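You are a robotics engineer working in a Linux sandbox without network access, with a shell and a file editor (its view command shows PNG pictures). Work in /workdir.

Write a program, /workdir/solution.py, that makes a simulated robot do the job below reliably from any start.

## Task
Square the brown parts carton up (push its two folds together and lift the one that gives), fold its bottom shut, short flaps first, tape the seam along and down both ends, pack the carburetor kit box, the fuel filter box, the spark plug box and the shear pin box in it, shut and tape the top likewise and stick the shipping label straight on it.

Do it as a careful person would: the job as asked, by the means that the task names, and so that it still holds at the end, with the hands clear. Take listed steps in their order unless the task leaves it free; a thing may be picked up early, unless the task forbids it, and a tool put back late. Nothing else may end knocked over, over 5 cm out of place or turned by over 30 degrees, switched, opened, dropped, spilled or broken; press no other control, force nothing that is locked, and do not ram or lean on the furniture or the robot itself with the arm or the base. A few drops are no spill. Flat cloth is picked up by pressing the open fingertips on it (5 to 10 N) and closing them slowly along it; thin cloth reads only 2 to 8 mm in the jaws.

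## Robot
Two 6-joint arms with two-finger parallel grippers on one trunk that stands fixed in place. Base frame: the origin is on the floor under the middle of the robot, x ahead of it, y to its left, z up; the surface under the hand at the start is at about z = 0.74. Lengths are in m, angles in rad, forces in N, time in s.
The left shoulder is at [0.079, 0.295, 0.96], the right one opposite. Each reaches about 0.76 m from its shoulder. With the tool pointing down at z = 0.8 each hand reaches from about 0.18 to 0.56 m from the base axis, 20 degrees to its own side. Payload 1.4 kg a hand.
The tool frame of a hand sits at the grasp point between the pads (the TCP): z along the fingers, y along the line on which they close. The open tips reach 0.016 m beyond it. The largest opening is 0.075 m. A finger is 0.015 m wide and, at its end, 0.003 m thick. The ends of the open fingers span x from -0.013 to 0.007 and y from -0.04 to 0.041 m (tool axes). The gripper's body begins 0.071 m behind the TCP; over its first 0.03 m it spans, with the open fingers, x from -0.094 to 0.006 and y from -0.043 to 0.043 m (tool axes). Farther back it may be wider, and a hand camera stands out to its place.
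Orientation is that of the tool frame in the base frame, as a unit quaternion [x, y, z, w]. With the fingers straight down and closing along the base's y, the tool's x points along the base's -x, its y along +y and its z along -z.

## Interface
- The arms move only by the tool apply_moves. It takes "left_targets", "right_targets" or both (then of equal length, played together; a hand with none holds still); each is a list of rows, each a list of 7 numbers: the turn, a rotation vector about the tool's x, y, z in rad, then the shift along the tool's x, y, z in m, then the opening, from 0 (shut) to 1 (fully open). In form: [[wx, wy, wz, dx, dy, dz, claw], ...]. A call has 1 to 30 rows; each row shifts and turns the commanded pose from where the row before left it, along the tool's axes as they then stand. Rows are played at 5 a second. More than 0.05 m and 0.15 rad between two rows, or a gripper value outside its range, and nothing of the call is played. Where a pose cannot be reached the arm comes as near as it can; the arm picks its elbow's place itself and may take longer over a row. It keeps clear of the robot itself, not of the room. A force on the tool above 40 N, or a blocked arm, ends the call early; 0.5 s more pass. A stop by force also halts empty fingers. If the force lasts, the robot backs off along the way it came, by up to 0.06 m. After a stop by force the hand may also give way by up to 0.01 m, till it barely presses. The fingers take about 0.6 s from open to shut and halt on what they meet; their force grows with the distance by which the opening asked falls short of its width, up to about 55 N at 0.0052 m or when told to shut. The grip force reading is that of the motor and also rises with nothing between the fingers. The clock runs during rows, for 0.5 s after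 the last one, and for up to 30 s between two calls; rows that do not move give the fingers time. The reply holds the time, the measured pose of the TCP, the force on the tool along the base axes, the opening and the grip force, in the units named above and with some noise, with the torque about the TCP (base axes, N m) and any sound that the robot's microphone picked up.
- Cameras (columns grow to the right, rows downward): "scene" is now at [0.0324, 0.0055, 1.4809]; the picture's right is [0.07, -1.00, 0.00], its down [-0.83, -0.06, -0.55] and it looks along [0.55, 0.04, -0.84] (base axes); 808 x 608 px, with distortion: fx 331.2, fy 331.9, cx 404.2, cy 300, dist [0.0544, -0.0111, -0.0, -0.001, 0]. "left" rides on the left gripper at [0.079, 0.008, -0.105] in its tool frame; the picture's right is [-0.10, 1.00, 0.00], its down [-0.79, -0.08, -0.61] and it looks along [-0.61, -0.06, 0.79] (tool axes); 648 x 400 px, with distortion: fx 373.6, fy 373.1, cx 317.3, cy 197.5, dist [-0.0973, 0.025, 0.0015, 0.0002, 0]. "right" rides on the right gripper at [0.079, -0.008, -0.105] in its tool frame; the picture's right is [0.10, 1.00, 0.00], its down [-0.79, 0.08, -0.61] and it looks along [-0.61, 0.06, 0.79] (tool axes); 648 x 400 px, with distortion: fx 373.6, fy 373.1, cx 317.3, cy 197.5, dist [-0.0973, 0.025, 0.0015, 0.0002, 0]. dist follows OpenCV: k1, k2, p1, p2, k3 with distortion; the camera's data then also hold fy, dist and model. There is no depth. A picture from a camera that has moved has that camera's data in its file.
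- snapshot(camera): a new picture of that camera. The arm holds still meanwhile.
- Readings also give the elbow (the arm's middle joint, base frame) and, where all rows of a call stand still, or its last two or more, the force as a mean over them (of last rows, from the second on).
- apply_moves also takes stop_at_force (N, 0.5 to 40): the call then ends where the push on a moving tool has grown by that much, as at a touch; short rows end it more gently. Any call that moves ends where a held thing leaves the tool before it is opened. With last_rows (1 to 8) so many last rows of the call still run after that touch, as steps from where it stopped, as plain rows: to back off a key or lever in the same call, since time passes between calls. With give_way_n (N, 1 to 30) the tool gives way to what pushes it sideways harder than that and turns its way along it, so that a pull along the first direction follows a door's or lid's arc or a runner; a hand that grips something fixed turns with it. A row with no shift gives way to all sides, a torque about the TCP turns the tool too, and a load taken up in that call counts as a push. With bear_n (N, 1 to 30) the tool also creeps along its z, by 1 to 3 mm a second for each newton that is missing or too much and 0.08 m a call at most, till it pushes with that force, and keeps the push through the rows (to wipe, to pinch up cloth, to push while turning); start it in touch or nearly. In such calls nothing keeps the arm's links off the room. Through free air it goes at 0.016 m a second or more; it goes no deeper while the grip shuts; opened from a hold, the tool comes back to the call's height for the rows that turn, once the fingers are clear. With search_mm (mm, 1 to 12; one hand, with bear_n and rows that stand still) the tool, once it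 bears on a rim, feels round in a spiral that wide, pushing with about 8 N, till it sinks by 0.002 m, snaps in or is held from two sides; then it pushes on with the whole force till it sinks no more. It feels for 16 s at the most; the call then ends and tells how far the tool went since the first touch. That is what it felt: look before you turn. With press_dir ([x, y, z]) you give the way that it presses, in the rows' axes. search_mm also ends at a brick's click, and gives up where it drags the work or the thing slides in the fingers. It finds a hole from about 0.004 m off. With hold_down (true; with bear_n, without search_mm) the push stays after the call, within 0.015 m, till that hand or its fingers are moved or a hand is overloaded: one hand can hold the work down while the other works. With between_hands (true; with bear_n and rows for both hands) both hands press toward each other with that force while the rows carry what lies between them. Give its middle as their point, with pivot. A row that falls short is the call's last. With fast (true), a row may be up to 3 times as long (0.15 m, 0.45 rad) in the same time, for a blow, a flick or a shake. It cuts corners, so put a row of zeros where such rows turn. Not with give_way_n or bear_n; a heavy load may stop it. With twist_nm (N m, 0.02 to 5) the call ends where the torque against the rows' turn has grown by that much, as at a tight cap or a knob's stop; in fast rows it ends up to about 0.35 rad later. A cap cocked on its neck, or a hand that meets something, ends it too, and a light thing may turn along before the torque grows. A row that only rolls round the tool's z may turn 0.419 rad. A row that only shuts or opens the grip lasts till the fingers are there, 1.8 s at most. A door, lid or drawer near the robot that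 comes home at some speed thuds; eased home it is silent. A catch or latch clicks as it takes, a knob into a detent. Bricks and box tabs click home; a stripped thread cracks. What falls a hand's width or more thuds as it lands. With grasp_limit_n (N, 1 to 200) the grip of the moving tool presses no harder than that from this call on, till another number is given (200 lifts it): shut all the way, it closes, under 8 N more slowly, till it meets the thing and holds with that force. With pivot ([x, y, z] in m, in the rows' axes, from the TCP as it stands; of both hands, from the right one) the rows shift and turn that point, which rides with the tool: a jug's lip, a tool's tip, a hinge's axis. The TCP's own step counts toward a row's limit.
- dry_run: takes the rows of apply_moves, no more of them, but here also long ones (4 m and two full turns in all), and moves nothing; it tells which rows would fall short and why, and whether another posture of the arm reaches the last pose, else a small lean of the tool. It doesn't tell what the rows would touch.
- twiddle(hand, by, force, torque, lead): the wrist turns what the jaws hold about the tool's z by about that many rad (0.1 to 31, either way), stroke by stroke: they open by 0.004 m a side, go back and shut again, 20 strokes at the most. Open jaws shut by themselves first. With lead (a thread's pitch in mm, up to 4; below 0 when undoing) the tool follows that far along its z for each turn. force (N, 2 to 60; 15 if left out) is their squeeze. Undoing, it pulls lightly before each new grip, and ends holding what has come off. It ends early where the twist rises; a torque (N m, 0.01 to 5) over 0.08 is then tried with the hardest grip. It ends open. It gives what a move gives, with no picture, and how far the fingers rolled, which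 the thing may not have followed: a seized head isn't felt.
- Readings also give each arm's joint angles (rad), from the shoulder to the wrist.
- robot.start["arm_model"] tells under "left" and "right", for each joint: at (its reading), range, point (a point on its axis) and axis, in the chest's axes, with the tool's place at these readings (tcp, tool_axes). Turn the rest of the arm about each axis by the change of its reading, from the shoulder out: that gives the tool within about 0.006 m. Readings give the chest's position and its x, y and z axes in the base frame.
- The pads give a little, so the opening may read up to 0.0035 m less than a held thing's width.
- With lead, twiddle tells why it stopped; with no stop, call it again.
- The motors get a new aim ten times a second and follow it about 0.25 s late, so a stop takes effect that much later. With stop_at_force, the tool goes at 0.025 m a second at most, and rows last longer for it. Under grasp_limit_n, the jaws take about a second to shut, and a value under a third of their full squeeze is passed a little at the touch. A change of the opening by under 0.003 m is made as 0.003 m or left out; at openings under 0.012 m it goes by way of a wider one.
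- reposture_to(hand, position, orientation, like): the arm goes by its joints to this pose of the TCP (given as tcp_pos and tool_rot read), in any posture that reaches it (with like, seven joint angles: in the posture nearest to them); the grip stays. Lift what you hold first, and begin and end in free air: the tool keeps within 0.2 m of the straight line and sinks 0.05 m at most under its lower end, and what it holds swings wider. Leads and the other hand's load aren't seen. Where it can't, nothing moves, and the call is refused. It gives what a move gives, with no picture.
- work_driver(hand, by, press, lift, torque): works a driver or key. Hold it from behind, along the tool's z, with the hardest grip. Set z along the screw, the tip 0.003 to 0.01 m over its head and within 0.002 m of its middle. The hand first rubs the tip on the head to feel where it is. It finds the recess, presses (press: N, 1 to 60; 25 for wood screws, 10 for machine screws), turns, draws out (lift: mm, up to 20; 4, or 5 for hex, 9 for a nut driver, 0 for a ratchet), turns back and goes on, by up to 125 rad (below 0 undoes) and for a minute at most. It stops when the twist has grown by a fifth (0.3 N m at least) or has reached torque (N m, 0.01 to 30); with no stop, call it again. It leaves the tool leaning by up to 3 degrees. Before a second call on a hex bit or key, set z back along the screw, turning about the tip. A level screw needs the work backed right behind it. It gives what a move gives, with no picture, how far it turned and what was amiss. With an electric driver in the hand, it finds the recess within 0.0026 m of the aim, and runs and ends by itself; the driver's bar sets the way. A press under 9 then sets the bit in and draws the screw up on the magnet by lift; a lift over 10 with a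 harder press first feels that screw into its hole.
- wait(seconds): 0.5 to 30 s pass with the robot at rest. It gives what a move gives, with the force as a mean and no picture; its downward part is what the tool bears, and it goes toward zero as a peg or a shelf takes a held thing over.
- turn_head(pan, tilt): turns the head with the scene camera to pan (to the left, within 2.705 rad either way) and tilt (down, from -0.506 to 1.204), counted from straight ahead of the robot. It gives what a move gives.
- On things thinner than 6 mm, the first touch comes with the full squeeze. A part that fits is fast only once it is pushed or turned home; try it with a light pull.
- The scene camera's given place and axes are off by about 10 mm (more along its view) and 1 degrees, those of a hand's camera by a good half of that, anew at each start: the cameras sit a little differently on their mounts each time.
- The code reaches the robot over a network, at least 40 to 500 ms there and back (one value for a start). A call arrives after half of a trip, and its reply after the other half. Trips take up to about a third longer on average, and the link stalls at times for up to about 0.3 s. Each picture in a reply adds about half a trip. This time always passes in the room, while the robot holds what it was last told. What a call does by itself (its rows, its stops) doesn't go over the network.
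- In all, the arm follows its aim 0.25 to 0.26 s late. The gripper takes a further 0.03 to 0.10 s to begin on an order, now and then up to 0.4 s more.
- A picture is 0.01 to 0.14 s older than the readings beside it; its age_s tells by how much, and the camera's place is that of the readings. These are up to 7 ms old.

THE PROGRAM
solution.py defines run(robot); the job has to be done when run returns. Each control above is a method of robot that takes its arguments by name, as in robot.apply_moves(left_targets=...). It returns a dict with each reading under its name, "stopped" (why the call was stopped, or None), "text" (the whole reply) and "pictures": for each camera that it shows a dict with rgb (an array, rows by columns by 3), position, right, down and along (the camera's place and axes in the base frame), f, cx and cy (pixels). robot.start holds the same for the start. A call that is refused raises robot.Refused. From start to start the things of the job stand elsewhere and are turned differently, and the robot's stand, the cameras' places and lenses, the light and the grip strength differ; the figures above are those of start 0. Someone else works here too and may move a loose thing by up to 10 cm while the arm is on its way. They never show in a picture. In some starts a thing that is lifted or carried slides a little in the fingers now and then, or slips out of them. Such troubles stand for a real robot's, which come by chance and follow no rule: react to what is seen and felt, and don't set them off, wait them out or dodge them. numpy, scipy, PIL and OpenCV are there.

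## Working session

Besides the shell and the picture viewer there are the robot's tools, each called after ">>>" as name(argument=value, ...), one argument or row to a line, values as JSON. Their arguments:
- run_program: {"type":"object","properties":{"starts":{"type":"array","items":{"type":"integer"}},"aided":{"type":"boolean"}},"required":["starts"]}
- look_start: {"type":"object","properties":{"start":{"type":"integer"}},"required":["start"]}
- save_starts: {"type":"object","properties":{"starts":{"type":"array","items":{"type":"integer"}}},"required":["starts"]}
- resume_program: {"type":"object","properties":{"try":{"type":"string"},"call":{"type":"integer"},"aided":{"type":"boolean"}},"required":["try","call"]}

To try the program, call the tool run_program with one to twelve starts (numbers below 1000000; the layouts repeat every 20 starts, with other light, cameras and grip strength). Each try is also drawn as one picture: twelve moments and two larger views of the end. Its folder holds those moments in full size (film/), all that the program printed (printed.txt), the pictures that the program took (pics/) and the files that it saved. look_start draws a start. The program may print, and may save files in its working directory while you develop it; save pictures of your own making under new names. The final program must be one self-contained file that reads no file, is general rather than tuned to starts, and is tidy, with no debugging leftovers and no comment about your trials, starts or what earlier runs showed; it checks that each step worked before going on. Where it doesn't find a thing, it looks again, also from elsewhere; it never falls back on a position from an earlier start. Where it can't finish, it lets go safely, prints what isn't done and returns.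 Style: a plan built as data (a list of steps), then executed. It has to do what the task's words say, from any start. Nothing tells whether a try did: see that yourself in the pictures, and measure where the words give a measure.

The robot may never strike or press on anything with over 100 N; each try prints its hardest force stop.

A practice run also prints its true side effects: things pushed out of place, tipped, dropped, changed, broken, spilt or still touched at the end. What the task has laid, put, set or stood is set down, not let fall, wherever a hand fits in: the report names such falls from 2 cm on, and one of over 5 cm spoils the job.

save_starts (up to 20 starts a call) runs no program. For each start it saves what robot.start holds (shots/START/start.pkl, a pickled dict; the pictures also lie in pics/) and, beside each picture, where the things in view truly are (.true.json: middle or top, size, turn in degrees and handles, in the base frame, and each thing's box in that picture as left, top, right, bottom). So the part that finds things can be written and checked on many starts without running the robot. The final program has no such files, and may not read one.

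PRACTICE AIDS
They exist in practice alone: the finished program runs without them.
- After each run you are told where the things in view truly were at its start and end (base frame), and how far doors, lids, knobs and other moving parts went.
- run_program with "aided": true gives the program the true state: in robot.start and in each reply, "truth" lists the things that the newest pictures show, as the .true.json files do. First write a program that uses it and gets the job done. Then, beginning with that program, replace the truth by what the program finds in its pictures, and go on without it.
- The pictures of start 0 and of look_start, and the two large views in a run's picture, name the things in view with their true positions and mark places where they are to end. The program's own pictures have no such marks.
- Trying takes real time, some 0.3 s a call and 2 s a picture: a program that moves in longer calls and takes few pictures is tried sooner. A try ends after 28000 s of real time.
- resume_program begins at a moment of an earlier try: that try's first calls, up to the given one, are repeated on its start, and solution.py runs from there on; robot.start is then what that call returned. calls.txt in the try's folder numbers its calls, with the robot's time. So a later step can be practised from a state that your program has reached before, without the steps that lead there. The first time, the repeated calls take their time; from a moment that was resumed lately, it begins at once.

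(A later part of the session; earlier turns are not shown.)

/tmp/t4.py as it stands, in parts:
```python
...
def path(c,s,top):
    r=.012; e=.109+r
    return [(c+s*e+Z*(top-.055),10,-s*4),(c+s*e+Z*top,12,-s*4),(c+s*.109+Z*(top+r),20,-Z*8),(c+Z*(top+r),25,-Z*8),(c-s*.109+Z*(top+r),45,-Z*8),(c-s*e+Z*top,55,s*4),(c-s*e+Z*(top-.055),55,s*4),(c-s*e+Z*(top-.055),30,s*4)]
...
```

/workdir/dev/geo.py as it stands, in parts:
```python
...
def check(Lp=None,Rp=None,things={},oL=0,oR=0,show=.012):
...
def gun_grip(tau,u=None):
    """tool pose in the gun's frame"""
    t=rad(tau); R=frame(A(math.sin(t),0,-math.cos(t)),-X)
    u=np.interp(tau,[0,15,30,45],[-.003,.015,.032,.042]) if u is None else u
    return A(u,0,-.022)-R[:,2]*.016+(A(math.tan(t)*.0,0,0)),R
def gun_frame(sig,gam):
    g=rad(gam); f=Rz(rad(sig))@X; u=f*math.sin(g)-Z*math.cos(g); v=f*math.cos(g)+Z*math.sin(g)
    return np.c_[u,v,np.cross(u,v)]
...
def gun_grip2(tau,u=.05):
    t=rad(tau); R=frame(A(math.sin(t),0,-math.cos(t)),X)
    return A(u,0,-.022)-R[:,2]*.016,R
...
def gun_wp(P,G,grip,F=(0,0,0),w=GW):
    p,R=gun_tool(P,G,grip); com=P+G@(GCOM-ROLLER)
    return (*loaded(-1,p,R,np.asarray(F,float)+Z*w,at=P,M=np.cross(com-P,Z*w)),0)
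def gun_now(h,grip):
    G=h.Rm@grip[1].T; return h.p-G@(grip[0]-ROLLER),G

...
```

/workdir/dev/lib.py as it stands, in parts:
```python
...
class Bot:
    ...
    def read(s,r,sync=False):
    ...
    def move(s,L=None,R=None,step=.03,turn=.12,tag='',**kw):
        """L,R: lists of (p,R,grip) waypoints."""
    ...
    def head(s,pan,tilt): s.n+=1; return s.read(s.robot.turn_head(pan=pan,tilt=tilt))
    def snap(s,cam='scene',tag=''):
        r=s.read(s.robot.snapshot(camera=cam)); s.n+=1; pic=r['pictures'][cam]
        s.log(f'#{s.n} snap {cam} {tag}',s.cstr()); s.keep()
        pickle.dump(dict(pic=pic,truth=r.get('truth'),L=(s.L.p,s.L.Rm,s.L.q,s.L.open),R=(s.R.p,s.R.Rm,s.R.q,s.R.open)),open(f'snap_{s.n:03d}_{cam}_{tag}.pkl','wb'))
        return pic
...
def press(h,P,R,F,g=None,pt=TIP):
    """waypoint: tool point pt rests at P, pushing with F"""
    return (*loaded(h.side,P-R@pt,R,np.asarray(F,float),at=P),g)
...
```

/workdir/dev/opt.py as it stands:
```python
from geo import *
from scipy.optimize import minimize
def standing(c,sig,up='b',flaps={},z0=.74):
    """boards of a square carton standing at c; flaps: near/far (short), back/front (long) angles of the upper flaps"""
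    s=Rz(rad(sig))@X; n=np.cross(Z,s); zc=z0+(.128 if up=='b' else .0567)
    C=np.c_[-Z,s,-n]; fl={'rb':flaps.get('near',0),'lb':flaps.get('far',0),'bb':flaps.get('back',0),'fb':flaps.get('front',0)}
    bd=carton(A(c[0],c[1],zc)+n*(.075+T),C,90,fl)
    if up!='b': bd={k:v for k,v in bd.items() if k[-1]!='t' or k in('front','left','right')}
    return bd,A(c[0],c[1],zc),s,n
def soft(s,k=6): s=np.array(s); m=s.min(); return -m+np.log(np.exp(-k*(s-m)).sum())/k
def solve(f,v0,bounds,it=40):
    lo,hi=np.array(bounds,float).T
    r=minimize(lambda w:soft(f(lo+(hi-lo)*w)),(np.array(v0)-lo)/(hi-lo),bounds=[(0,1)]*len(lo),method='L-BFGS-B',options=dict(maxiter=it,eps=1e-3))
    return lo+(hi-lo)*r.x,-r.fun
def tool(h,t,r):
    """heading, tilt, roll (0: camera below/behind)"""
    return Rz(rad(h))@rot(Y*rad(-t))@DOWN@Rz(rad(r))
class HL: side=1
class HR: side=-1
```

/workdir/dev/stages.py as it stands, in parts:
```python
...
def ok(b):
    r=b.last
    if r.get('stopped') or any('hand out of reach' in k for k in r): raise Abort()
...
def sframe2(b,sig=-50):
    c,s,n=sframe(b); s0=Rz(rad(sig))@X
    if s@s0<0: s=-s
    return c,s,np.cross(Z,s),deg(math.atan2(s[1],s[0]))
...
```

```bash
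cd /workdir; cat >> dev/stages.py <<'E'
def gun_truth(b):
    t=b.truth['red tape gun']; return A(*t['handles'][0]),Rz(rad(t['yaw']))
def turn_gun(b):
    R=b.R; b.head(-.6,1.0); b.snap('scene'); o,G=gun_truth(b)
    gp,gR=gun_grip(0); P=o+G@gp; RG=G@gR
    b.via(R,[(P+Z*.2,RG,.8),(P+Z*.04,RG,.8)]); ok(b)
    b.via(R,[(P,RG,.8),(P,RG,.8)],step=.012); b.via(R,[(P,RG,0)]*3,tag='grip')
    b.via(R,[(P+Z*.04,RG,0)],step=.012,tag='lift')
    c=o+G@A(.1244,.024,0); c2=A(min(c[0],.42),c[1],c[2]); G2=Rz(rad(-90)); o2=c2-G2@A(.1244,.024,0)
    b.via(R,[((o+o2)/2+Z*.04,Rz(rad(-45))@gR,0),(o2+G2@gp+Z*.04,G2@gR,0)],tag='turn'); ok(b)
    b.via(R,[(o2+G2@gp,G2@gR,0)],step=.008,tag='set'); b.via(R,[(None,None,.8)]*3+[(o2+G2@gp+Z*.12,G2@gR,.8)])
    b.via(R,[(A(.28,-.3,.95),DOWN,.8)]); b.snap('scene'); b.log(b.truth['red tape gun'],o2)
def take_gun(b,tau=20):
    R=b.R; o,G=gun_truth(b); g=gun_grip2(tau); P=o+G@g[0]; RG=G@g[1]; b.head(0,1.0)
    b.via(R,[(P-RG[:,2]*.14,RG,.8),(P-RG[:,2]*.04,RG,.8)]); ok(b)
    b.via(R,[(P,RG,.8),(P,RG,.8)],step=.012); b.via(R,[(P,RG,0)]*3,tag='grip')
    P0=o+G@ROLLER
    b.via(R,[gun_wp(P0+Z*.02,G,g),gun_wp(P0+Z*.1,G,g)],step=.015,tag='lift'); ok(b)
    b.via(R,[gun_wp(A(.46,-.45,.95),gun_frame(-90,70),g),gun_wp(A(.50,-.25,.93),gun_frame(-50,20),g)],tag='up'); ok(b)
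    return g
def straddle(b,ss=-.08):
    L=b.L; c,s,n,sg=sframe2(b); top=c+Z*.057+s*ss; RL=tool(sg,38,0)
    b.via(L,[at(top+Z*.08,RL,.6),at(top+Z*.04,RL,.6)]); ok(b)
    b.via(L,[press(L,top+Z*.03,RL,(0,0,-8),.55),press(L,top+Z*.015,RL,(0,0,-13),.45),press(L,top,RL,(0,0,-16),.35)],step=.012,tag='straddle'); ok(b)
E
cat > solution.py <<'E'
import sys; sys.path.insert(0,'/workdir/dev')
from stages import *
def run(robot):
    b=Bot(robot); L,R=b.L,b.R
    try:
        c,s,n,sg=sframe2(b)
        b.move(L=[at(tip(L)+Z*.02,L.Rm),at(tip(L)+Z*.08+n*.03,L.Rm)],R=[at(tip(R)+Z*.02,R.Rm),at(tip(R)+Z*.08-n*.03,R.Rm)],step=.015); ok(b)
        b.move(L=[(A(.33,.2,1.05),tool(-36,45,0),.6)],R=[(A(.28,-.25,1.0),tool(20,20,0),.8)]); ok(b)
        turn_gun(b); g=take_gun(b); b.snap('scene'); straddle(b); b.snap('scene')
        c,s,n,sg=sframe2(b); top=c+Z*.057
        def to(ss,z,gam,F=(0,0,0),**k):
            b.via(R,[gun_wp(top+s*ss+Z*z,gun_frame(sg,gam),g,F)],**k); ok(b)
            P,G=gun_now(R,g); d=P-top; b.log('    roller',(A(d@s,d@n,d[2])*1e3).round(),'gam',round(deg(math.atan2(G[:,0]@s,-G[2,0]))),'w',(A(G[:,2]@s,G[:,2]@n,G[2,2])).round(2),b.truth['red tape gun'].get('handles'),b.truth['red tape gun']['centre'])
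        to(.17,.03,5); to(.16,-.035,3); b.snap('scene'); b.snap('right')
        to(.121,-.035,3,-s*5,step=.008); b.snap('scene')
        to(.121,-.01,5,-s*5,step=.008); to(.121,.015,8,-s*4,step=.008); b.snap('scene')
        to(.10,.025,12,-Z*5-s*2,step=.008); to(.06,.025,15,-Z*8-s*2,step=.008); to(.0,.025,12,-Z*8-s*2,step=.008); b.snap('scene'); b.snap('right')
    except Abort: b.snap('scene')
E
```

```text
(no output)
```

>>> resume_program(
  try="042_start8",
  call=106,
  aided=true,
)

```text
start 8: the program crashed; ended at 172 s after 4 calls; force stops 0; side effects: none; picture: runs/043_start8/film.png
truly, at the start (base frame, m): brown parts carton middle [0.43, 0.015, 0.742], turned -90.0 degrees; carburetor kit box middle [0.516, 0.378, 0.757], turned -5.0 degrees; brown parts carton inside top [0.383, 0.015, 0.818], turned -90.0 degrees; fuel filter box middle [0.53, 0.284, 0.761], turned -42.0 degrees; spark plug box middle [0.313, 0.286, 0.753], turned 172.0 degrees; shear pin box middle [0.327, 0.404, 0.755], turned -26.0 degrees; shipping label middle [0.6, -0.305, 0.815], turned -90.0 degrees; brown parts carton back bottom flap middle [0.339, -0.135, 0.751], turned to 0.0 degrees (shut 90.0, open 0.0); brown parts carton front bottom flap middle [0.339, 0.015, 0.742], turned to 0.0 degrees (shut 90.0, open 0.0); brown parts carton left bottom flap middle [0.343, 0.045, 0.748], turned to 0.0 degrees (shut 90.0, open 0.0); brown parts carton back wall middle [0.43, -0.135, 0.751], turned to 178.0 degrees (shut 90.0, open 0.0); brown parts carton left wall middle [0.43, 0.045, 0.748], turned to 2.0 degrees (shut 90.0, open 0.0); brown parts carton left top flap middle [0.517, 0.045, 0.748], turned to 0.0 degrees (shut 90.0, open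 0.0); brown parts carton back top flap middle [0.521, -0.135, 0.751], turned to 0.0 degrees (shut 90.0, open 0.0); brown parts carton front top flap middle [0.521, 0.015, 0.742], turned to 0.0 degrees (shut 90.0, open 0.0)
truly, at the end (base frame, m): brown parts carton middle [0.418, 0.018, 0.869], turned 144.0 degrees; carburetor kit box middle [0.516, 0.378, 0.757], turned -5.0 degrees; fuel filter box middle [0.53, 0.284, 0.761], turned -42.0 degrees; spark plug box middle [0.313, 0.286, 0.753], turned 172.0 degrees; shear pin box middle [0.327, 0.404, 0.755], turned -26.0 degrees; shipping label middle [0.6, -0.305, 0.815], turned -90.0 degrees; brown parts carton back bottom flap middle [0.34, -0.078, 0.945], turned to 53.3 degrees (shut 90.0, open 0.0); brown parts carton back wall middle [0.322, -0.103, 0.869], turned to 92.6 degrees (shut 90.0, open 0.0); brown parts carton front bottom flap middle [0.401, -0.006, 0.947], turned to 50.2 degrees (shut 90.0, open 0.0); brown parts carton left bottom flap middle [0.427, -0.082, 0.918], turned to 90.0 degrees (shut 90.0, open 0.0); brown parts carton right bottom flap middle [0.314, -0.003, 0.918], turned to 90.1 degrees (shut 90.0, open 0.0); brown parts carton right wall middle [0.284, 0.02, 0.869], turned to 87.4 degrees (shut 90.0, open 0.0); brown parts carton left wall middle [0.456, -0.105, 0.869], turned to 87.4 degrees (shut 90.0, open 0.0); brown parts carton back top flap middle [0.323, -0.102, 0.778], turned to 1.7 degrees (shut 90.0, open 0.0); brown parts carton left top flap middle [0.457, -0.106, 0.782], turned to -1.0 degrees (shut 90.0, open 0.0); brown parts carton right top flap middle [0.284, 0.02, 0.782], turned to 0.8 degrees (shut 90.0, open 0.0)
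truly, parts that move: brown parts carton back bottom flap turns from 90 (shut) to 0 (open) degrees: 0 at the start, 0 to 90.3 on the way, 53.3 at the end; brown parts carton front bottom flap turns from 90 (shut) to 0 (open) degrees: 0 at the start, 0 to 90.3 on the way, 50.2 at the end; brown parts carton left bottom flap turns from 90 (shut) to 0 (open) degrees: 0 at the start, 0 to 90.1 on the way, 90 at the end; brown parts carton back wall turns from 90 (shut) to 0 (open) degrees: 178 at the start, 91.7 to 178 on the way, 92.6 at the end; brown parts carton left wall turns from 90 (shut) to 0 (open) degrees: 2 at the start, 2 to 87.4 on the way, 87.4 at the end; brown parts carton left top flap turns from 90 (shut) to 0 (open) degrees: 0 at the start, -1 to 0 on the way, -1 at the end; brown parts carton back top flap turns from 90 (shut) to 0 (open) degrees: 0 at the start, -2.2 to 4.9 on the way, 1.7 at the end; brown parts carton front top flap turns from 90 (shut) to 0 (open) degrees: 0 at the start, -2.3 to 4.2 on the way, -0.6 at the end
Traceback (most recent call last):
  File "solution.py", line 9, in run
    turn_gun(b); g=take_gun(b); b.snap('scene'); straddle(b); b.snap('scene')
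    ~~~~~~~~^^^
  File "/workdir/dev/stages.py", line 152, in turn_gun
    R=b.R; b.head(-.6,1.0); b.snap('scene'); o,G=gun_truth(b)
                                                 ~~~~~~~~~^^^
  File "/workdir/dev/stages.py", line 150, in gun_truth
    t=b.truth['red tape gun']; return A(*t['handles'][0]),Rz(rad(t['yaw']))
      ~~~~~~~^^^^^^^^^^^^^^^^
KeyError: 'red tape gun'
```

```bash
cd /workdir; dev/see 0 3 0.7 9; cut -c1-170 $(dev/last)/log.txt
```

```text
resumed /workdir/runs/042_start8/state.pkl 164.0 164.1 0.0003
#1  L 396,29,1031 e1,-2,4 F-10,3,-4 o0 R 332,-101,1016 e0,-1,-4 F-2,1,-4 o0   | C[418,18,869]y144t90 bbf53 btf1.7 fbf50 lbf90 rbf90 rw87
#2  L 332,195,1052 e2,-5,2 F2,-2,3 o45 R 279,-249,1000 e-1,1,0 F0,2,0 o60   | C[418,18,869]y144t90 bbf53 btf1.7 fbf50 lbf90 rbf90 rw87
#4 snap scene  C[418,18,869]y144t90 bbf53 btf1.7 fbf50 lbf90 rbf90 rw87
```

View /workdir/pics/a.png

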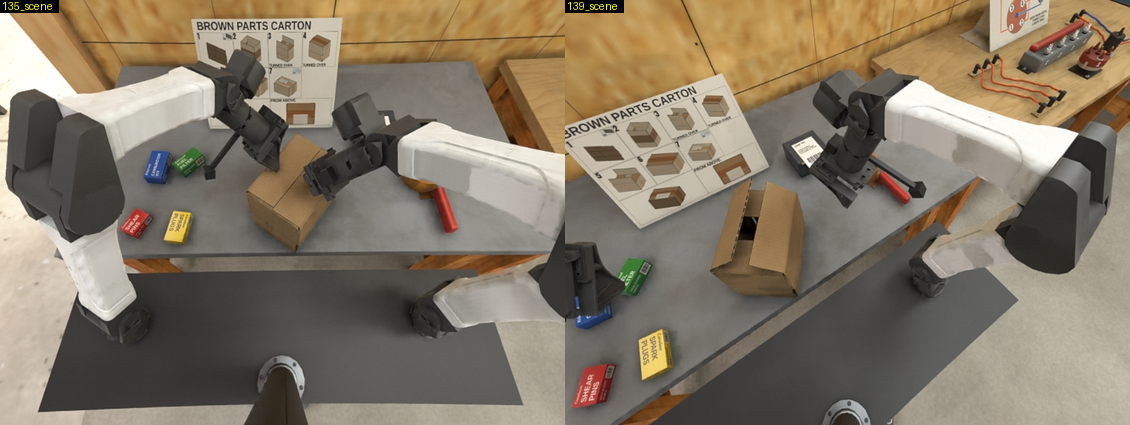

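```bash
cd /workdir; grep "red tape" runs/028_start8/log.txt | cut -c1-300; python3 - <<'E'
s=open('solution.py').read()
a=s.index("        c,s,n,sg=sframe2(b)\n        b.move(L=[at(tip(L)"); e=s.index("        turn_gun(b)")
s=s[:a]+"        b.go(R,A(.25,-.17,1.03),tool(40,30,0))\n"+s[e:]
open('solution.py','w').write(s)
s=open('dev/stages.py').read()
s=s.replace("b.via(R,[(A(.28,-.3,.95),DOWN,.8)]); b.snap('scene'); b.log(b.truth['red tape gun'],o2)","b.via(R,[(A(.28,-.3,.97),DOWN,.8),(A(.25,-.17,1.03),tool(40,30,0),.8)]); b.snap('scene'); b.log(b.truth['red tape gun'],o2)")
s=s.replace("b.via(R,[(P+Z*.2,RG,.8),(P+Z*.04,RG,.8)]); ok(b)","b.via(R,[(A(.28,-.3,.99),DOWN,.8),(P+Z*.15,RG,.8),(P+Z*.04,RG,.8)]); ok(b)")
s=s.replace("b.via(R,[(P-RG[:,2]*.14,RG,.8),","b.via(R,[(A(.28,-.3,.99),DOWN,.8),(P-RG[:,2]*.14,RG,.8),")
open('dev/stages.py','w').write(s)
E
```

```text
{'name': 'red tape gun', 'centre': [0.439, -0.441, 0.769], 'size': [0.307, 0.125, 0.058], 'yaw': 2.0, 'tilt': 0, 'foot_top_z': [0.74, 0.798], 'handles': [[0.346, -0.462, 0.769]]}
{'name': 'red tape gun', 'centre': [0.417, -0.397, 0.769], 'size': [0.307, 0.125, 0.058], 'yaw': -89.0, 'tilt': 0, 'foot_top_z': [0.74, 0.798], 'handles': [[0.398, -0.303, 0.769]]} [ 0.396  -0.3093  0.769 ]
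```

>>> resume_program(
  try="043_start8",
  call=108,
  aided=true,
)

```text
start 8: the program crashed; ended at 174 s after 3 calls; force stops 0; side effects: none; picture: runs/044_start8/film.png
truly, at the start (base frame, m): brown parts carton middle [0.43, 0.015, 0.742], turned -90.0 degrees; carburetor kit box middle [0.516, 0.378, 0.757], turned -5.0 degrees; brown parts carton inside top [0.383, 0.015, 0.818], turned -90.0 degrees; fuel filter box middle [0.53, 0.284, 0.761], turned -42.0 degrees; spark plug box middle [0.313, 0.286, 0.753], turned 172.0 degrees; shear pin box middle [0.327, 0.404, 0.755], turned -26.0 degrees; shipping label middle [0.6, -0.305, 0.815], turned -90.0 degrees; brown parts carton back bottom flap middle [0.339, -0.135, 0.751], turned to 0.0 degrees (shut 90.0, open 0.0); brown parts carton front bottom flap middle [0.339, 0.015, 0.742], turned to 0.0 degrees (shut 90.0, open 0.0); brown parts carton left bottom flap middle [0.343, 0.045, 0.748], turned to 0.0 degrees (shut 90.0, open 0.0); brown parts carton back wall middle [0.43, -0.135, 0.751], turned to 178.0 degrees (shut 90.0, open 0.0); brown parts carton left wall middle [0.43, 0.045, 0.748], turned to 2.0 degrees (shut 90.0, open 0.0); brown parts carton left top flap middle [0.517, 0.045, 0.748], turned to 0.0 degrees (shut 90.0, open 0.0); brown parts carton back top flap middle [0.521, -0.135, 0.751], turned to 0.0 degrees (shut 90.0, open 0.0); brown parts carton front top flap middle [0.521, 0.015, 0.742], turned to 0.0 degrees (shut 90.0, open 0.0)
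truly, at the end (base frame, m): brown parts carton middle [0.418, 0.018, 0.869], turned 144.0 degrees; carburetor kit box middle [0.516, 0.378, 0.757], turned -5.0 degrees; brown parts carton inside top [0.373, -0.044, 0.916], turned 144.0 degrees; fuel filter box middle [0.53, 0.284, 0.761], turned -42.0 degrees; spark plug box middle [0.313, 0.286, 0.753], turned 172.0 degrees; shear pin box middle [0.327, 0.404, 0.755], turned -26.0 degrees; shipping label middle [0.6, -0.305, 0.815], turned -90.0 degrees; brown parts carton back bottom flap middle [0.34, -0.078, 0.945], turned to 53.3 degrees (shut 90.0, open 0.0); brown parts carton back wall middle [0.322, -0.103, 0.869], turned to 92.6 degrees (shut 90.0, open 0.0); brown parts carton right bottom flap middle [0.314, -0.003, 0.918], turned to 90.1 degrees (shut 90.0, open 0.0); brown parts carton left bottom flap middle [0.427, -0.082, 0.918], turned to 90.0 degrees (shut 90.0, open 0.0); brown parts carton front bottom flap middle [0.401, -0.006, 0.947], turned to 50.2 degrees (shut 90.0, open 0.0); brown parts carton right wall middle [0.284, 0.02, 0.869], turned to 87.4 degrees (shut 90.0, open 0.0); brown parts carton back top flap middle [0.323, -0.102, 0.778], turned to 1.7 degrees (shut 90.0, open 0.0); brown parts carton left wall middle [0.456, -0.105, 0.869], turned to 87.4 degrees (shut 90.0, open 0.0); brown parts carton right top flap middle [0.284, 0.02, 0.782], turned to 0.8 degrees (shut 90.0, open 0.0)
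truly, parts that move: brown parts carton back bottom flap turns from 90 (shut) to 0 (open) degrees: 0 at the start, 0 to 90.3 on the way, 53.3 at the end; brown parts carton front bottom flap turns from 90 (shut) to 0 (open) degrees: 0 at the start, 0 to 90.3 on the way, 50.2 at the end; brown parts carton left bottom flap turns from 90 (shut) to 0 (open) degrees: 0 at the start, 0 to 90.1 on the way, 90 at the end; brown parts carton back wall turns from 90 (shut) to 0 (open) degrees: 178 at the start, 92.6 to 178 on the way, 92.6 at the end; brown parts carton left wall turns from 90 (shut) to 0 (open) degrees: 2 at the start, 2 to 87.4 on the way, 87.4 at the end; brown parts carton left top flap turns from 90 (shut) to 0 (open) degrees: 0 at the start, -1 to 0 on the way, -1 at the end; brown parts carton back top flap turns from 90 (shut) to 0 (open) degrees: 0 at the start, 0 to 4.3 on the way, 1.7 at the end; brown parts carton front top flap turns from 90 (shut) to 0 (open) degrees: 0 at the start, -1.7 to 0 on the way, -0.6 at the end
Traceback (most recent call last):
  File "solution.py", line 7, in run
    turn_gun(b); g=take_gun(b); b.snap('scene'); straddle(b); b.snap('scene')
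    ~~~~~~~~^^^
  File "/workdir/dev/stages.py", line 152, in turn_gun
    R=b.R; b.head(-.6,1.0); b.snap('scene'); o,G=gun_truth(b)
                                                 ~~~~~~~~~^^^
  File "/workdir/dev/stages.py", line 150, in gun_truth
    t=b.truth['red tape gun']; return A(*t['handles'][0]),Rz(rad(t['yaw']))
      ~~~~~~~^^^^^^^^^^^^^^^^
KeyError: 'red tape gun'
```

```bash
cd /workdir; dev/see 0 3 0.7 9; cut -c1-170 $(dev/last)/log.txt
```

```text
resumed /workdir/runs/043_start8/state.pkl 170.7 170.7 0.0004
#1  R 249,-172,1030 e-1,-2,0 F2,-1,2 o60   | C[418,18,869]y144t90 bbf53 btf1.7 fbf50 lbf90 rbf90 rw87
#3 snap scene  C[418,18,869]y144t90 bbf53 btf1.7 fbf50 lbf90 rbf90 rw87
```

View /workdir/pics/a.png

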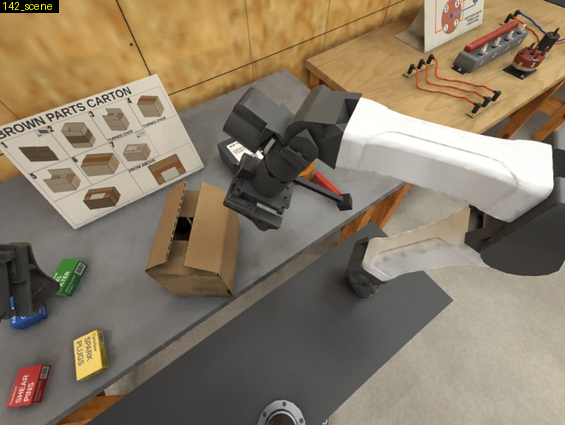

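```bash
cd /workdir; python3 - <<'E'
s=open('solution.py').read()
s=s.replace("        b.go(R,A(.25,-.17,1.03),tool(40,30,0))\n","        b.go(R,*PARK_R)\n")
open('solution.py','w').write(s)
s=open('dev/stages.py').read()
s=s.replace("b.via(R,[(A(.28,-.3,.97),DOWN,.8),(A(.25,-.17,1.03),tool(40,30,0),.8)])","b.via(R,[(A(.28,-.35,.97),DOWN,.8),PARK_R])")
s=s.replace("b.via(R,[(A(.28,-.3,.99),DOWN,.8),(P+Z*.15","b.via(R,[(P+Z*.15")
s=s.replace("b.via(R,[(A(.28,-.3,.99),DOWN,.8),(P-RG[:,2]*.14","b.via(R,[(P-RG[:,2]*.14")
s=s.replace("def gun_truth(b):","PARK_R=(A(.14,-.58,1.04),tool(-74,25,0),.8)\ndef gun_truth(b):")
open('dev/stages.py','w').write(s)
import sys; sys.path.insert(0,'dev')
from stages import *
print(check(None,PARK_R))
E
```

```text
R m0.42 pl223 tb110
```

>>> resume_program(
  try="043_start8",
  call=108,
  aided=true,
)

```text
start 8: the program crashed; ended at 176 s after 3 calls; force stops 0; side effects: none; picture: runs/045_start8/film.png
truly, at the start (base frame, m): brown parts carton middle [0.43, 0.015, 0.742], turned -90.0 degrees; carburetor kit box middle [0.516, 0.378, 0.757], turned -5.0 degrees; brown parts carton inside top [0.383, 0.015, 0.818], turned -90.0 degrees; fuel filter box middle [0.53, 0.284, 0.761], turned -42.0 degrees; spark plug box middle [0.313, 0.286, 0.753], turned 172.0 degrees; shear pin box middle [0.327, 0.404, 0.755], turned -26.0 degrees; shipping label middle [0.6, -0.305, 0.815], turned -90.0 degrees; brown parts carton back bottom flap middle [0.339, -0.135, 0.751], turned to 0.0 degrees (shut 90.0, open 0.0); brown parts carton front bottom flap middle [0.339, 0.015, 0.742], turned to 0.0 degrees (shut 90.0, open 0.0); brown parts carton left bottom flap middle [0.343, 0.045, 0.748], turned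 to 0.0 degrees (shut 90.0, open 0.0); brown parts carton back wall middle [0.43, -0.135, 0.751], turned to 178.0 degrees (shut 90.0, open 0.0); brown parts carton left wall middle [0.43, 0.045, 0.748], turned to 2.0 degrees (shut 90.0, open 0.0); brown parts carton left top flap middle [0.517, 0.045, 0.748], turned to 0.0 degrees (shut 90.0, open 0.0); brown parts carton back top flap middle [0.521, -0.135, 0.751], turned to 0.0 degrees (shut 90.0, open 0.0); brown parts carton front top flap middle [0.521, 0.015, 0.742], turned to 0.0 degrees (shut 90.0, open 0.0)
truly, at the end (base frame, m): brown parts carton middle [0.418, 0.018, 0.869], turned 144.0 degrees; carburetor kit box middle [0.516, 0.378, 0.757], turned -5.0 degrees; brown parts carton inside top [0.373, -0.044, 0.916], turned 144.0 degrees; fuel filter box middle [0.53, 0.284, 0.761], turned -42.0 degrees; spark plug box middle [0.313, 0.286, 0.753], turned 172.0 degrees; shear pin box middle [0.327, 0.404, 0.755], turned -26.0 degrees; shipping label middle [0.6, -0.305, 0.815], turned -90.0 degrees; brown parts carton front bottom flap middle [0.401, -0.006, 0.947], turned to 50.2 degrees (shut 90.0, open 0.0); brown parts carton right bottom flap middle [0.314, -0.003, 0.918], turned to 90.1 degrees (shut 90.0, open 0.0); brown parts carton right wall middle [0.284, 0.02, 0.869], turned to 87.4 degrees (shut 90.0, open 0.0); brown parts carton back bottom flap middle [0.34, -0.078, 0.945], turned to 53.3 degrees (shut 90.0, open 0.0); brown parts carton right top flap middle [0.284, 0.02, 0.782], turned to 0.8 degrees (shut 90.0, open 0.0); brown parts carton left bottom flap middle [0.427, -0.082, 0.918], turned to 90.0 degrees (shut 90.0, open 0.0); brown parts carton front top flap middle [0.418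, 0.018, 0.778], turned to -0.6 degrees (shut 90.0, open 0.0); brown parts carton back wall middle [0.322, -0.103, 0.869], turned to 92.6 degrees (shut 90.0, open 0.0); brown parts carton back top flap middle [0.323, -0.102, 0.778], turned to 1.7 degrees (shut 90.0, open 0.0)
truly, parts that move: brown parts carton back bottom flap turns from 90 (shut) to 0 (open) degrees: 0 at the start, 0 to 90.3 on the way, 53.3 at the end; brown parts carton front bottom flap turns from 90 (shut) to 0 (open) degrees: 0 at the start, 0 to 90.3 on the way, 50.2 at the end; brown parts carton left bottom flap turns from 90 (shut) to 0 (open) degrees: 0 at the start, 0 to 90.1 on the way, 90 at the end; brown parts carton back wall turns from 90 (shut) to 0 (open) degrees: 178 at the start, 92.6 to 178 on the way, 92.6 at the end; brown parts carton left wall turns from 90 (shut) to 0 (open) degrees: 2 at the start, 2 to 2 on the way, 2 at the end; brown parts carton left top flap turns from 90 (shut) to 0 (open) degrees: 0 at the start, 0 to 0 on the way, 0 at the end; brown parts carton back top flap turns from 90 (shut) to 0 (open) degrees: 0 at the start, 0 to 4.3 on the way, 1.7 at the end; brown parts carton front top flap turns from 90 (shut) to 0 (open) degrees: 0 at the start, -1.7 to 0 on the way, -0.6 at the end
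Traceback (most recent call last):
  File "solution.py", line 7, in run
    turn_gun(b); g=take_gun(b); b.snap('scene'); straddle(b); b.snap('scene')
    ~~~~~~~~^^^
  File "/workdir/dev/stages.py", line 153, in turn_gun
    R=b.R; b.head(-.6,1.0); b.snap('scene'); o,G=gun_truth(b)
                                                 ~~~~~~~~~^^^
  File "/workdir/dev/stages.py", line 151, in gun_truth
    t=b.truth['red tape gun']; return A(*t['handles'][0]),Rz(rad(t['yaw']))
      ~~~~~~~^^^^^^^^^^^^^^^^
KeyError: 'red tape gun'
```

```bash
cd /workdir; dev/see 0 3 0.7 9; cut -c1-170 $(dev/last)/log.txt
```

```text
resumed /workdir/runs/043_start8/state.pkl 170.7 170.7 0.0004
#1  R 140,-576,1040 e0,4,0 F0,1,-1 o60   | C[418,18,869]y144t90 bbf53 btf1.7 fbf50 lbf90 rbf90 rw87
#3 snap scene  C[418,18,869]y144t90 bbf53 btf1.7 fbf50 lbf90 rbf90 rw87
```

View /workdir/pics/a.png

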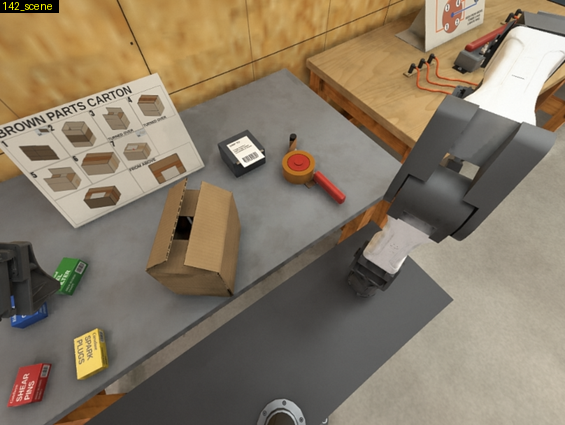

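```bash
cd /workdir; python3 - <<'E'
s=open('solution.py').read()
s=s.replace("        b.go(R,*PARK_R)\n","        b.truth['red tape gun']=dict(handles=[[.346,-.462,.769]],yaw=2,centre=None)\n        b.go(R,A(.28,-.35,.99),DOWN)\n")
open('solution.py','w').write(s)
s=open('dev/stages.py').read()
s=s.replace("R=b.R; b.head(-.6,1.0); b.snap('scene'); o,G=gun_truth(b)","R=b.R; o,G=gun_truth(b)")
s=s.replace("b.via(R,[(A(.28,-.35,.97),DOWN,.8),PARK_R]); b.snap('scene'); b.log(b.truth['red tape gun'],o2)","b.truth['red tape gun']=dict(handles=[o2+A(.002,.006,0)],yaw=-89,centre=None); b.via(R,[(A(.33,-.33,.95),DOWN,.8)]); b.snap('right'); b.log(b.truth['red tape gun'],o2)")
open('dev/stages.py','w').write(s)
E
```

```text
(no output)
```

>>> resume_program(
  try="043_start8",
  call=108,
  aided=true,
)

```text
start 8: the program ran to its end; ended at 200 s after 16 calls; force stops 0; side effects: none; picture: runs/046_start8/film.png
truly, at the start (base frame, m): brown parts carton middle [0.43, 0.015, 0.742], turned -90.0 degrees; carburetor kit box middle [0.516, 0.378, 0.757], turned -5.0 degrees; brown parts carton inside top [0.383, 0.015, 0.818], turned -90.0 degrees; fuel filter box middle [0.53, 0.284, 0.761], turned -42.0 degrees; spark plug box middle [0.313, 0.286, 0.753], turned 172.0 degrees; shear pin box middle [0.327, 0.404, 0.755], turned -26.0 degrees; shipping label middle [0.6, -0.305, 0.815], turned -90.0 degrees; brown parts carton back bottom flap middle [0.339, -0.135, 0.751], turned to 0.0 degrees (shut 90.0, open 0.0); brown parts carton front bottom flap middle [0.339, 0.015, 0.742], turned to 0.0 degrees (shut 90.0, open 0.0); brown parts carton left bottom flap middle [0.343, 0.045, 0.748], turned to 0.0 degrees (shut 90.0, open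 0.0); brown parts carton back wall middle [0.43, -0.135, 0.751], turned to 178.0 degrees (shut 90.0, open 0.0); brown parts carton left wall middle [0.43, 0.045, 0.748], turned to 2.0 degrees (shut 90.0, open 0.0); brown parts carton left top flap middle [0.517, 0.045, 0.748], turned to 0.0 degrees (shut 90.0, open 0.0); brown parts carton back top flap middle [0.521, -0.135, 0.751], turned to 0.0 degrees (shut 90.0, open 0.0); brown parts carton front top flap middle [0.521, 0.015, 0.742], turned to 0.0 degrees (shut 90.0, open 0.0)
truly, at the end (base frame, m): brown parts carton middle [0.418, 0.018, 0.869], turned 144.0 degrees; carburetor kit box middle [0.516, 0.378, 0.757], turned -5.0 degrees; brown parts carton inside top [0.373, -0.044, 0.916], turned 144.0 degrees; fuel filter box middle [0.53, 0.284, 0.761], turned -42.0 degrees; spark plug box middle [0.313, 0.286, 0.753], turned 172.0 degrees; shear pin box middle [0.327, 0.404, 0.755], turned -26.0 degrees; shipping label middle [0.6, -0.305, 0.815], turned -90.0 degrees; red tape gun middle [0.415, -0.399, 0.769], turned -89.0 degrees; brown parts carton front bottom flap middle [0.401, -0.006, 0.947], turned to 50.2 degrees (shut 90.0, open 0.0); brown parts carton right bottom flap middle [0.314, -0.003, 0.918], turned to 90.1 degrees (shut 90.0, open 0.0); label feeder middle [0.626, -0.305, 0.777], turned -90.0 degrees; brown parts carton right wall middle [0.284, 0.02, 0.869], turned to 87.4 degrees (shut 90.0, open 0.0); brown parts carton left top flap middle [0.457, -0.106, 0.782], turned to -1.0 degrees (shut 90.0, open 0.0); brown parts carton back wall middle [0.322, -0.103, 0.869], turned to 92.6 degrees (shut 90.0, open 0.0); brown parts carton back top flap middle [0.323, -0.102, 0.778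], turned to 1.7 degrees (shut 90.0, open 0.0); brown parts carton left bottom flap middle [0.427, -0.082, 0.918], turned to 90.0 degrees (shut 90.0, open 0.0)
truly, parts that move: brown parts carton back bottom flap turns from 90 (shut) to 0 (open) degrees: 0 at the start, 0 to 90.3 on the way, 53.3 at the end; brown parts carton front bottom flap turns from 90 (shut) to 0 (open) degrees: 0 at the start, 0 to 90.3 on the way, 50.2 at the end; brown parts carton left bottom flap turns from 90 (shut) to 0 (open) degrees: 0 at the start, 0 to 90.1 on the way, 90 at the end; brown parts carton back wall turns from 90 (shut) to 0 (open) degrees: 178 at the start, 92.6 to 178 on the way, 92.6 at the end; brown parts carton left wall turns from 90 (shut) to 0 (open) degrees: 2 at the start, 2 to 87.4 on the way, 87.4 at the end; brown parts carton left top flap turns from 90 (shut) to 0 (open) degrees: 0 at the start, -1 to 0 on the way, -1 at the end; brown parts carton back top flap turns from 90 (shut) to 0 (open) degrees: 0 at the start, 0 to 4.3 on the way, 1.7 at the end; brown parts carton front top flap turns from 90 (shut) to 0 (open) degrees: 0 at the start, -1.7 to 0 on the way, -0.6 at the end
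```

```bash
cd /workdir; dev/see 0 3 0.7 9; cut -c1-170 $(dev/last)/log.txt
```

```text
resumed /workdir/runs/043_start8/state.pkl 170.7 170.7 0.0004
#1  R 278,-349,992 e-2,1,2 F-4,1,-2 o60   | C[418,18,869]y144t90 bbf53 btf1.7 fbf50 lbf90 rbf90 rw87
#2  R 347,-464,810 e4,-2,7 F-1,0,2 o60   | C[418,18,869]y144t90 bbf53 fbf50 lbf90 rbf90 rw87
#3  R 346,-463,769 e3,-1,6 F-1,0,2 o60   | C[418,18,869]y144t90 bbf53 fbf50 lbf90 rbf90 rw87
#4 grip R 346,-466,768 e3,-3,5 F0,0,2 o22   | C[418,18,869]y144t90 bbf53 fbf50 lbf90 rbf90 rw87
#5 lift R 327,-456,791 e-16,6,-12 F0,0,-6 o22   | C[418,18,869]y144t90 bbf53 fbf50 lbf90 rbf90 rw87
#6 turn R 386,-304,794 e-10,3,-9 F4,-1,-6 o22   | C[418,18,869]y144t90 bbf53 btf1.7 fbf50 lbf90 rbf90 rw87
#7 set R 394,-311,770 e-1,-5,7 F-2,0,4 o22   | C[418,18,869]y144t90 bbf53 btf1.7 fbf50 lbf90 rbf90 rw87
#8  R 391,-308,878 e-5,-1,-5 F1,0,-2 o60   | C[418,18,869]y144t90 bbf53 btf1.7 fbf50 lbf90 rbf90 rw87
#9  R 331,-330,949 e1,-1,-1 F1,-1,1 o60   | C[418,18,869]y144t90 bbf53 btf1.7 fbf50 lbf90 rbf90 rw87
#10 snap right  C[418,18,869]y144t90 bbf53 btf1.7 fbf50 lbf90 lw87 rbf90 rw87
{'name': 'red tape gun', 'centre': [0.414, -0.397, 0.769], 'size': [0.307, 0.125, 0.058], 'yaw': -89.0, 'tilt': 0, 'foot_top_z': [0.74, 0.798], 'handles': [[0.395, -0.304
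#12  R 399,-332,805 e3,3,6 F0,0,3 o60   | C[418,18,869]y144t90 btf1.7 fbf50 lw87 rbf90 rw87
#13  R 399,-344,767 e3,4,5 F0,1,2 o60   | C[418,18,869]y144t90 btf1.7 fbf50 lw87 rbf90 rw87
#14 grip R 397,-346,767 e1,3,5 F-2,0,3 o22   | C[418,18,869]y144t90 btf1.7 fbf50 lw87 rbf90 rw87
#15 lift R 398,-356,843 e-3,2,-35 F0,0,-3 o0 stopped in row 7 (right hand): the held thing left the tool; the commanded pose is now the  | C[418,18,869]y144t90 btf1.7 fbf
#16 snap scene  C[418,18,869]y144t90 btf1.7 fbf50 lw87 rbf90 rw87
```

View /workdir/pics/a.png

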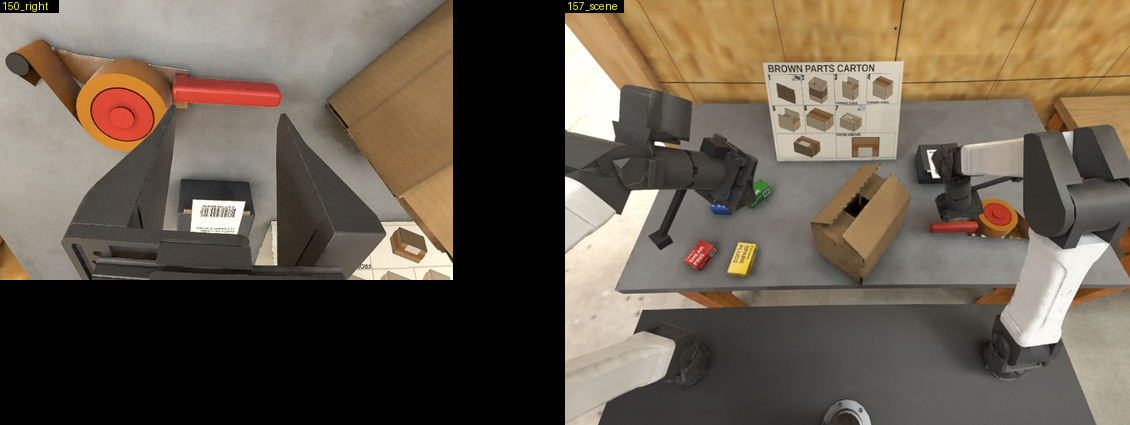

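```bash
cd /workdir; python3 - <<'E'
s=open('solution.py').read()
a=s.index("        b.truth['red tape gun']=dict"); e=s.index("g=take_gun(b)")
s=s[:a]+"        b.truth['red tape gun']=dict(handles=[[.396,-.306,.769]],yaw=-89,centre=None)\n        "+s[e:]
open('solution.py','w').write(s)
E
```

```text
(no output)
```

>>> resume_program(
  try="046_start8",
  call=124,
  aided=true,
)

```text
start 8: the program ran to its end; ended at 235 s after 24 calls; force stops 0; side effects: parcel front bottom is still touched; parcel back bottom is still touched; picture: runs/047_start8/film.png
truly, at the start (base frame, m): brown parts carton middle [0.43, 0.015, 0.742], turned -90.0 degrees; carburetor kit box middle [0.516, 0.378, 0.757], turned -5.0 degrees; brown parts carton inside top [0.383, 0.015, 0.818], turned -90.0 degrees; fuel filter box middle [0.53, 0.284, 0.761], turned -42.0 degrees; spark plug box middle [0.313, 0.286, 0.753], turned 172.0 degrees; shear pin box middle [0.327, 0.404, 0.755], turned -26.0 degrees; shipping label middle [0.6, -0.305, 0.815], turned -90.0 degrees; brown parts carton back bottom flap middle [0.339, -0.135, 0.751], turned to 0.0 degrees (shut 90.0, open 0.0); brown parts carton front bottom flap middle [0.339, 0.015, 0.742], turned to 0.0 degrees (shut 90.0, open 0.0); brown parts carton left bottom flap middle [0.343, 0.045, 0.748], turned to 0.0 degrees (shut 90.0, open 0.0); brown parts carton back wall middle [0.43, -0.135, 0.751], turned to 178.0 degrees (shut 90.0, open 0.0); brown parts carton left wall middle [0.43, 0.045, 0.748], turned to 2.0 degrees (shut 90.0, open 0.0); brown parts carton left top flap middle [0.517, 0.045, 0.748], turned to 0.0 degrees (shut 90.0, open 0.0); brown parts carton back top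 flap middle [0.521, -0.135, 0.751], turned to 0.0 degrees (shut 90.0, open 0.0); brown parts carton front top flap middle [0.521, 0.015, 0.742], turned to 0.0 degrees (shut 90.0, open 0.0)
truly, at the end (base frame, m): brown parts carton middle [0.425, 0.032, 0.868], turned 145.0 degrees; carburetor kit box middle [0.516, 0.378, 0.757], turned -5.0 degrees; brown parts carton inside top [0.38, -0.031, 0.915], turned 145.0 degrees; fuel filter box middle [0.53, 0.284, 0.761], turned -42.0 degrees; spark plug box middle [0.313, 0.286, 0.753], turned 172.0 degrees; shear pin box middle [0.327, 0.404, 0.755], turned -26.0 degrees; brown parts carton right bottom flap middle [0.321, 0.01, 0.918], turned to 90.1 degrees (shut 90.0, open 0.0); brown parts carton right wall middle [0.29, 0.033, 0.868], turned to 87.4 degrees (shut 90.0, open 0.0); brown parts carton front bottom flap middle [0.403, 0.002, 0.93], turned to 76.0 degrees (shut 90.0, open 0.0); brown parts carton back bottom flap middle [0.348, -0.065, 0.945], turned to 52.8 degrees (shut 90.0, open 0.0); brown parts carton back wall middle [0.331, -0.09, 0.869], turned to 92.6 degrees (shut 90.0, open 0.0); brown parts carton right top flap middle [0.29, 0.032, 0.781], turned to 0.8 degrees (shut 90.0, open 0.0); brown parts carton left bottom flap middle [0.435, -0.067, 0.918], turned to 89.3 degrees (shut 90.0, open 0.0); brown parts carton front top flap middle [0.42, 0.025, 0.777], turned to 10.8 degrees (shut 90.0, open 0.0); brown parts carton back top flap middle [0.33, -0.091, 0.778], turned to -0.1 degrees (shut 90.0, open 0.0); brown parts carton left top flap middle [0.465, -0.092, 0.781], turned to -1.0 degrees (shut 90.0, open 0.0)
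truly, parts that move: brown parts carton back bottom flap turns from 90 (shut) to 0 (open) degrees: 0 at the start, 0 to 90.3 on the way, 52.8 at the end; brown parts carton front bottom flap turns from 90 (shut) to 0 (open) degrees: 0 at the start, 0 to 90.3 on the way, 76 at the end; brown parts carton left bottom flap turns from 90 (shut) to 0 (open) degrees: 0 at the start, 0 to 90.1 on the way, 89.3 at the end; brown parts carton back wall turns from 90 (shut) to 0 (open) degrees: 178 at the start, 92.6 to 178 on the way, 92.6 at the end; brown parts carton left wall turns from 90 (shut) to 0 (open) degrees: 2 at the start, 2 to 2 on the way, 2 at the end; brown parts carton left top flap turns from 90 (shut) to 0 (open) degrees: 0 at the start, -1 to 0 on the way, -1 at the end; brown parts carton back top flap turns from 90 (shut) to 0 (open) degrees: 0 at the start, -0.1 to 4.3 on the way, -0.1 at the end; brown parts carton front top flap turns from 90 (shut) to 0 (open) degrees: 0 at the start, -1.7 to 10.8 on the way, 10.8 at the end
```

```bash
cd /workdir; dev/see 0 3 0.7; cut -c1-170 $(dev/last)/log.txt
```

```text
NO STATE FOUND
#2  R 410,-347,821 e13,-10,21 F0,2,2 o60  heard: thud | C[418,18,869]y144t90 btf1.7 fbf50 lbf90 rbf90 rw87
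#3  R 418,-369,813 e21,-19,51 F-2,5,14 o60   | C[418,18,869]y144t90 bbf53 btf1.7 fbf50 rbf90 rw87
#4 grip R 414,-376,810 e18,-26,48 F-3,2,10 o0   | C[418,18,869]y144t90 bbf53 btf1.7 fbf50 rbf90 rw87
#5 lift R 408,-372,893 e5,-12,15 F1,-1,-2 o0   | C[418,18,869]y144t90 bbf53 fbf50 lbf90 rbf90 rw87
#6 up R 488,-212,1174 e-8,11,15 F-4,0,-4 o0   | C[418,18,869]y144t90 bbf53 fbf50 lbf90 rbf90 rw87
#7 snap scene  C[418,18,869]y144t90 bbf53 fbf50 lbf90 rbf90 rw87
#8  L 296,12,985 e-1,1,6 F0,1,3 o45   | C[418,18,869]y144t90 bbf53 btf1.7 fbf50 lbf90 rbf90 rw87
#9 straddle L 292,34,943 e41,-30,64 F-4,3,27 o31   | C[424,31,868]y145t90 bbf53 fbf76 ftf10 lbf89 rbf90 rw87
#10 snap scene  C[424,31,868]y145t90 bbf53 fbf76 ftf10 lbf89 rbf90 rw87
#11  R 533,-122,1195 e-8,9,15 F3,0,3 o0   | C[424,32,868]y145t90 bbf53 fbf76 ftf11 lbf89 rbf90 rw87
    roller [196.  21.  82.] gam 16 w [ 0.02 -1.   -0.07] [[0.402, -0.307, 0.769]] [0.398, -0.402, 0.769]
#12  R 539,-119,1120 e-2,9,7 F5,1,2 o0   | C[424,32,868]y145t90 bbf53 fbf76 ftf11 lbf89 rbf90 rw87
    roller [190.  24.   7.] gam 13 w [ 0.03 -1.   -0.06] [[0.402, -0.307, 0.769]] [0.398, -0.402, 0.769]
#13 snap scene  C[424,32,868]y145t90 bbf53 fbf76 ftf11 lbf89 rbf90 rw87
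#14 snap right  C[424,32,868]y145t90 bbf53 fbf76 ftf11 lbf89 rbf90 rw87
#15  R 474,-80,1096 e0,4,4 F5,0,3 o0   | C[424,32,868]y145t90 bbf53 fbf76 ftf11 lbf89 rbf90 rw87
    roller [ 73.   5. -15.] gam 0 w [ 0.09 -1.   -0.01] [[0.402, -0.307, 0.769]] [0.398, -0.402, 0.769]
#16 snap scene  C[424,32,868]y145t90 bbf53 fbf76 ftf11 lbf89 rbf90 rw87
#17  R 466,-74,1116 e-3,7,-3 F-3,-2,-5 o0   | C[424,32,868]y145t90 bbf53 fbf76 ftf11 lbf89 rbf90 rw87
    roller [67.  7.  5.] gam 2 w [ 0.09 -1.   -0.01] [[0.402, -0.307, 0.769]] [0.398, -0.402, 0.769]
#18  R 465,-70,1148 e-3,8,-3 F0,-1,-4 o0   | C[424,32,868]y145t90 bbf53 fbf76 ftf11 lbf89 rbf90 rw87
    roller [83. 14. 34.] gam 7 w [ 0.08 -1.   -0.03] [[0.402, -0.307, 0.769]] [0.398, -0.402, 0.769]
#19 snap scene  C[424,32,868]y145t90 bbf53 fbf76 ftf11 lbf89 rbf90 rw87
#20  R 446,-65,1132 e-3,7,3 F4,2,2 o0   | C[425,32,868]y145t90 bbf53 fbf76 ftf11 lbf89 rbf90 rw87
    roller [80. -5. 19.] gam 12 w [ 0.02 -1.    0.05] [[0.402, -0.307, 0.769]] [0.398, -0.402, 0.769]
#21  R 400,-42,1100 e-1,7,-2 F4,1,3 o0   | C[425,32,868]y145t90 bbf53 fbf76 ftf11 lbf89 rbf90 rw87
    roller [ 33. -29. -11.] gam 13 w [ 0.02 -0.99  0.14] [[0.402, -0.307, 0.769]] [0.398, -0.402, 0.769]
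#22  R 360,-14,1099 e-2,7,-6 F3,2,2 o0   | C[425,32,868]y145t90 bbf53 fbf76 ftf11 lbf89 rbf90 rw87
    roller [-21. -31. -12.] gam 12 w [ 0.02 -0.99  0.14] [[0.402, -0.307, 0.769]] [0.398, -0.402, 0.769]
#23 snap scene  C[425,32,868]y145t90 bbf53 fbf76 ftf11 lbf89 rbf90 rw87
#24 snap right  C[425,32,868]y145t90 bbf53 fbf76 ftf11 lbf89 rbf90 rw87
```

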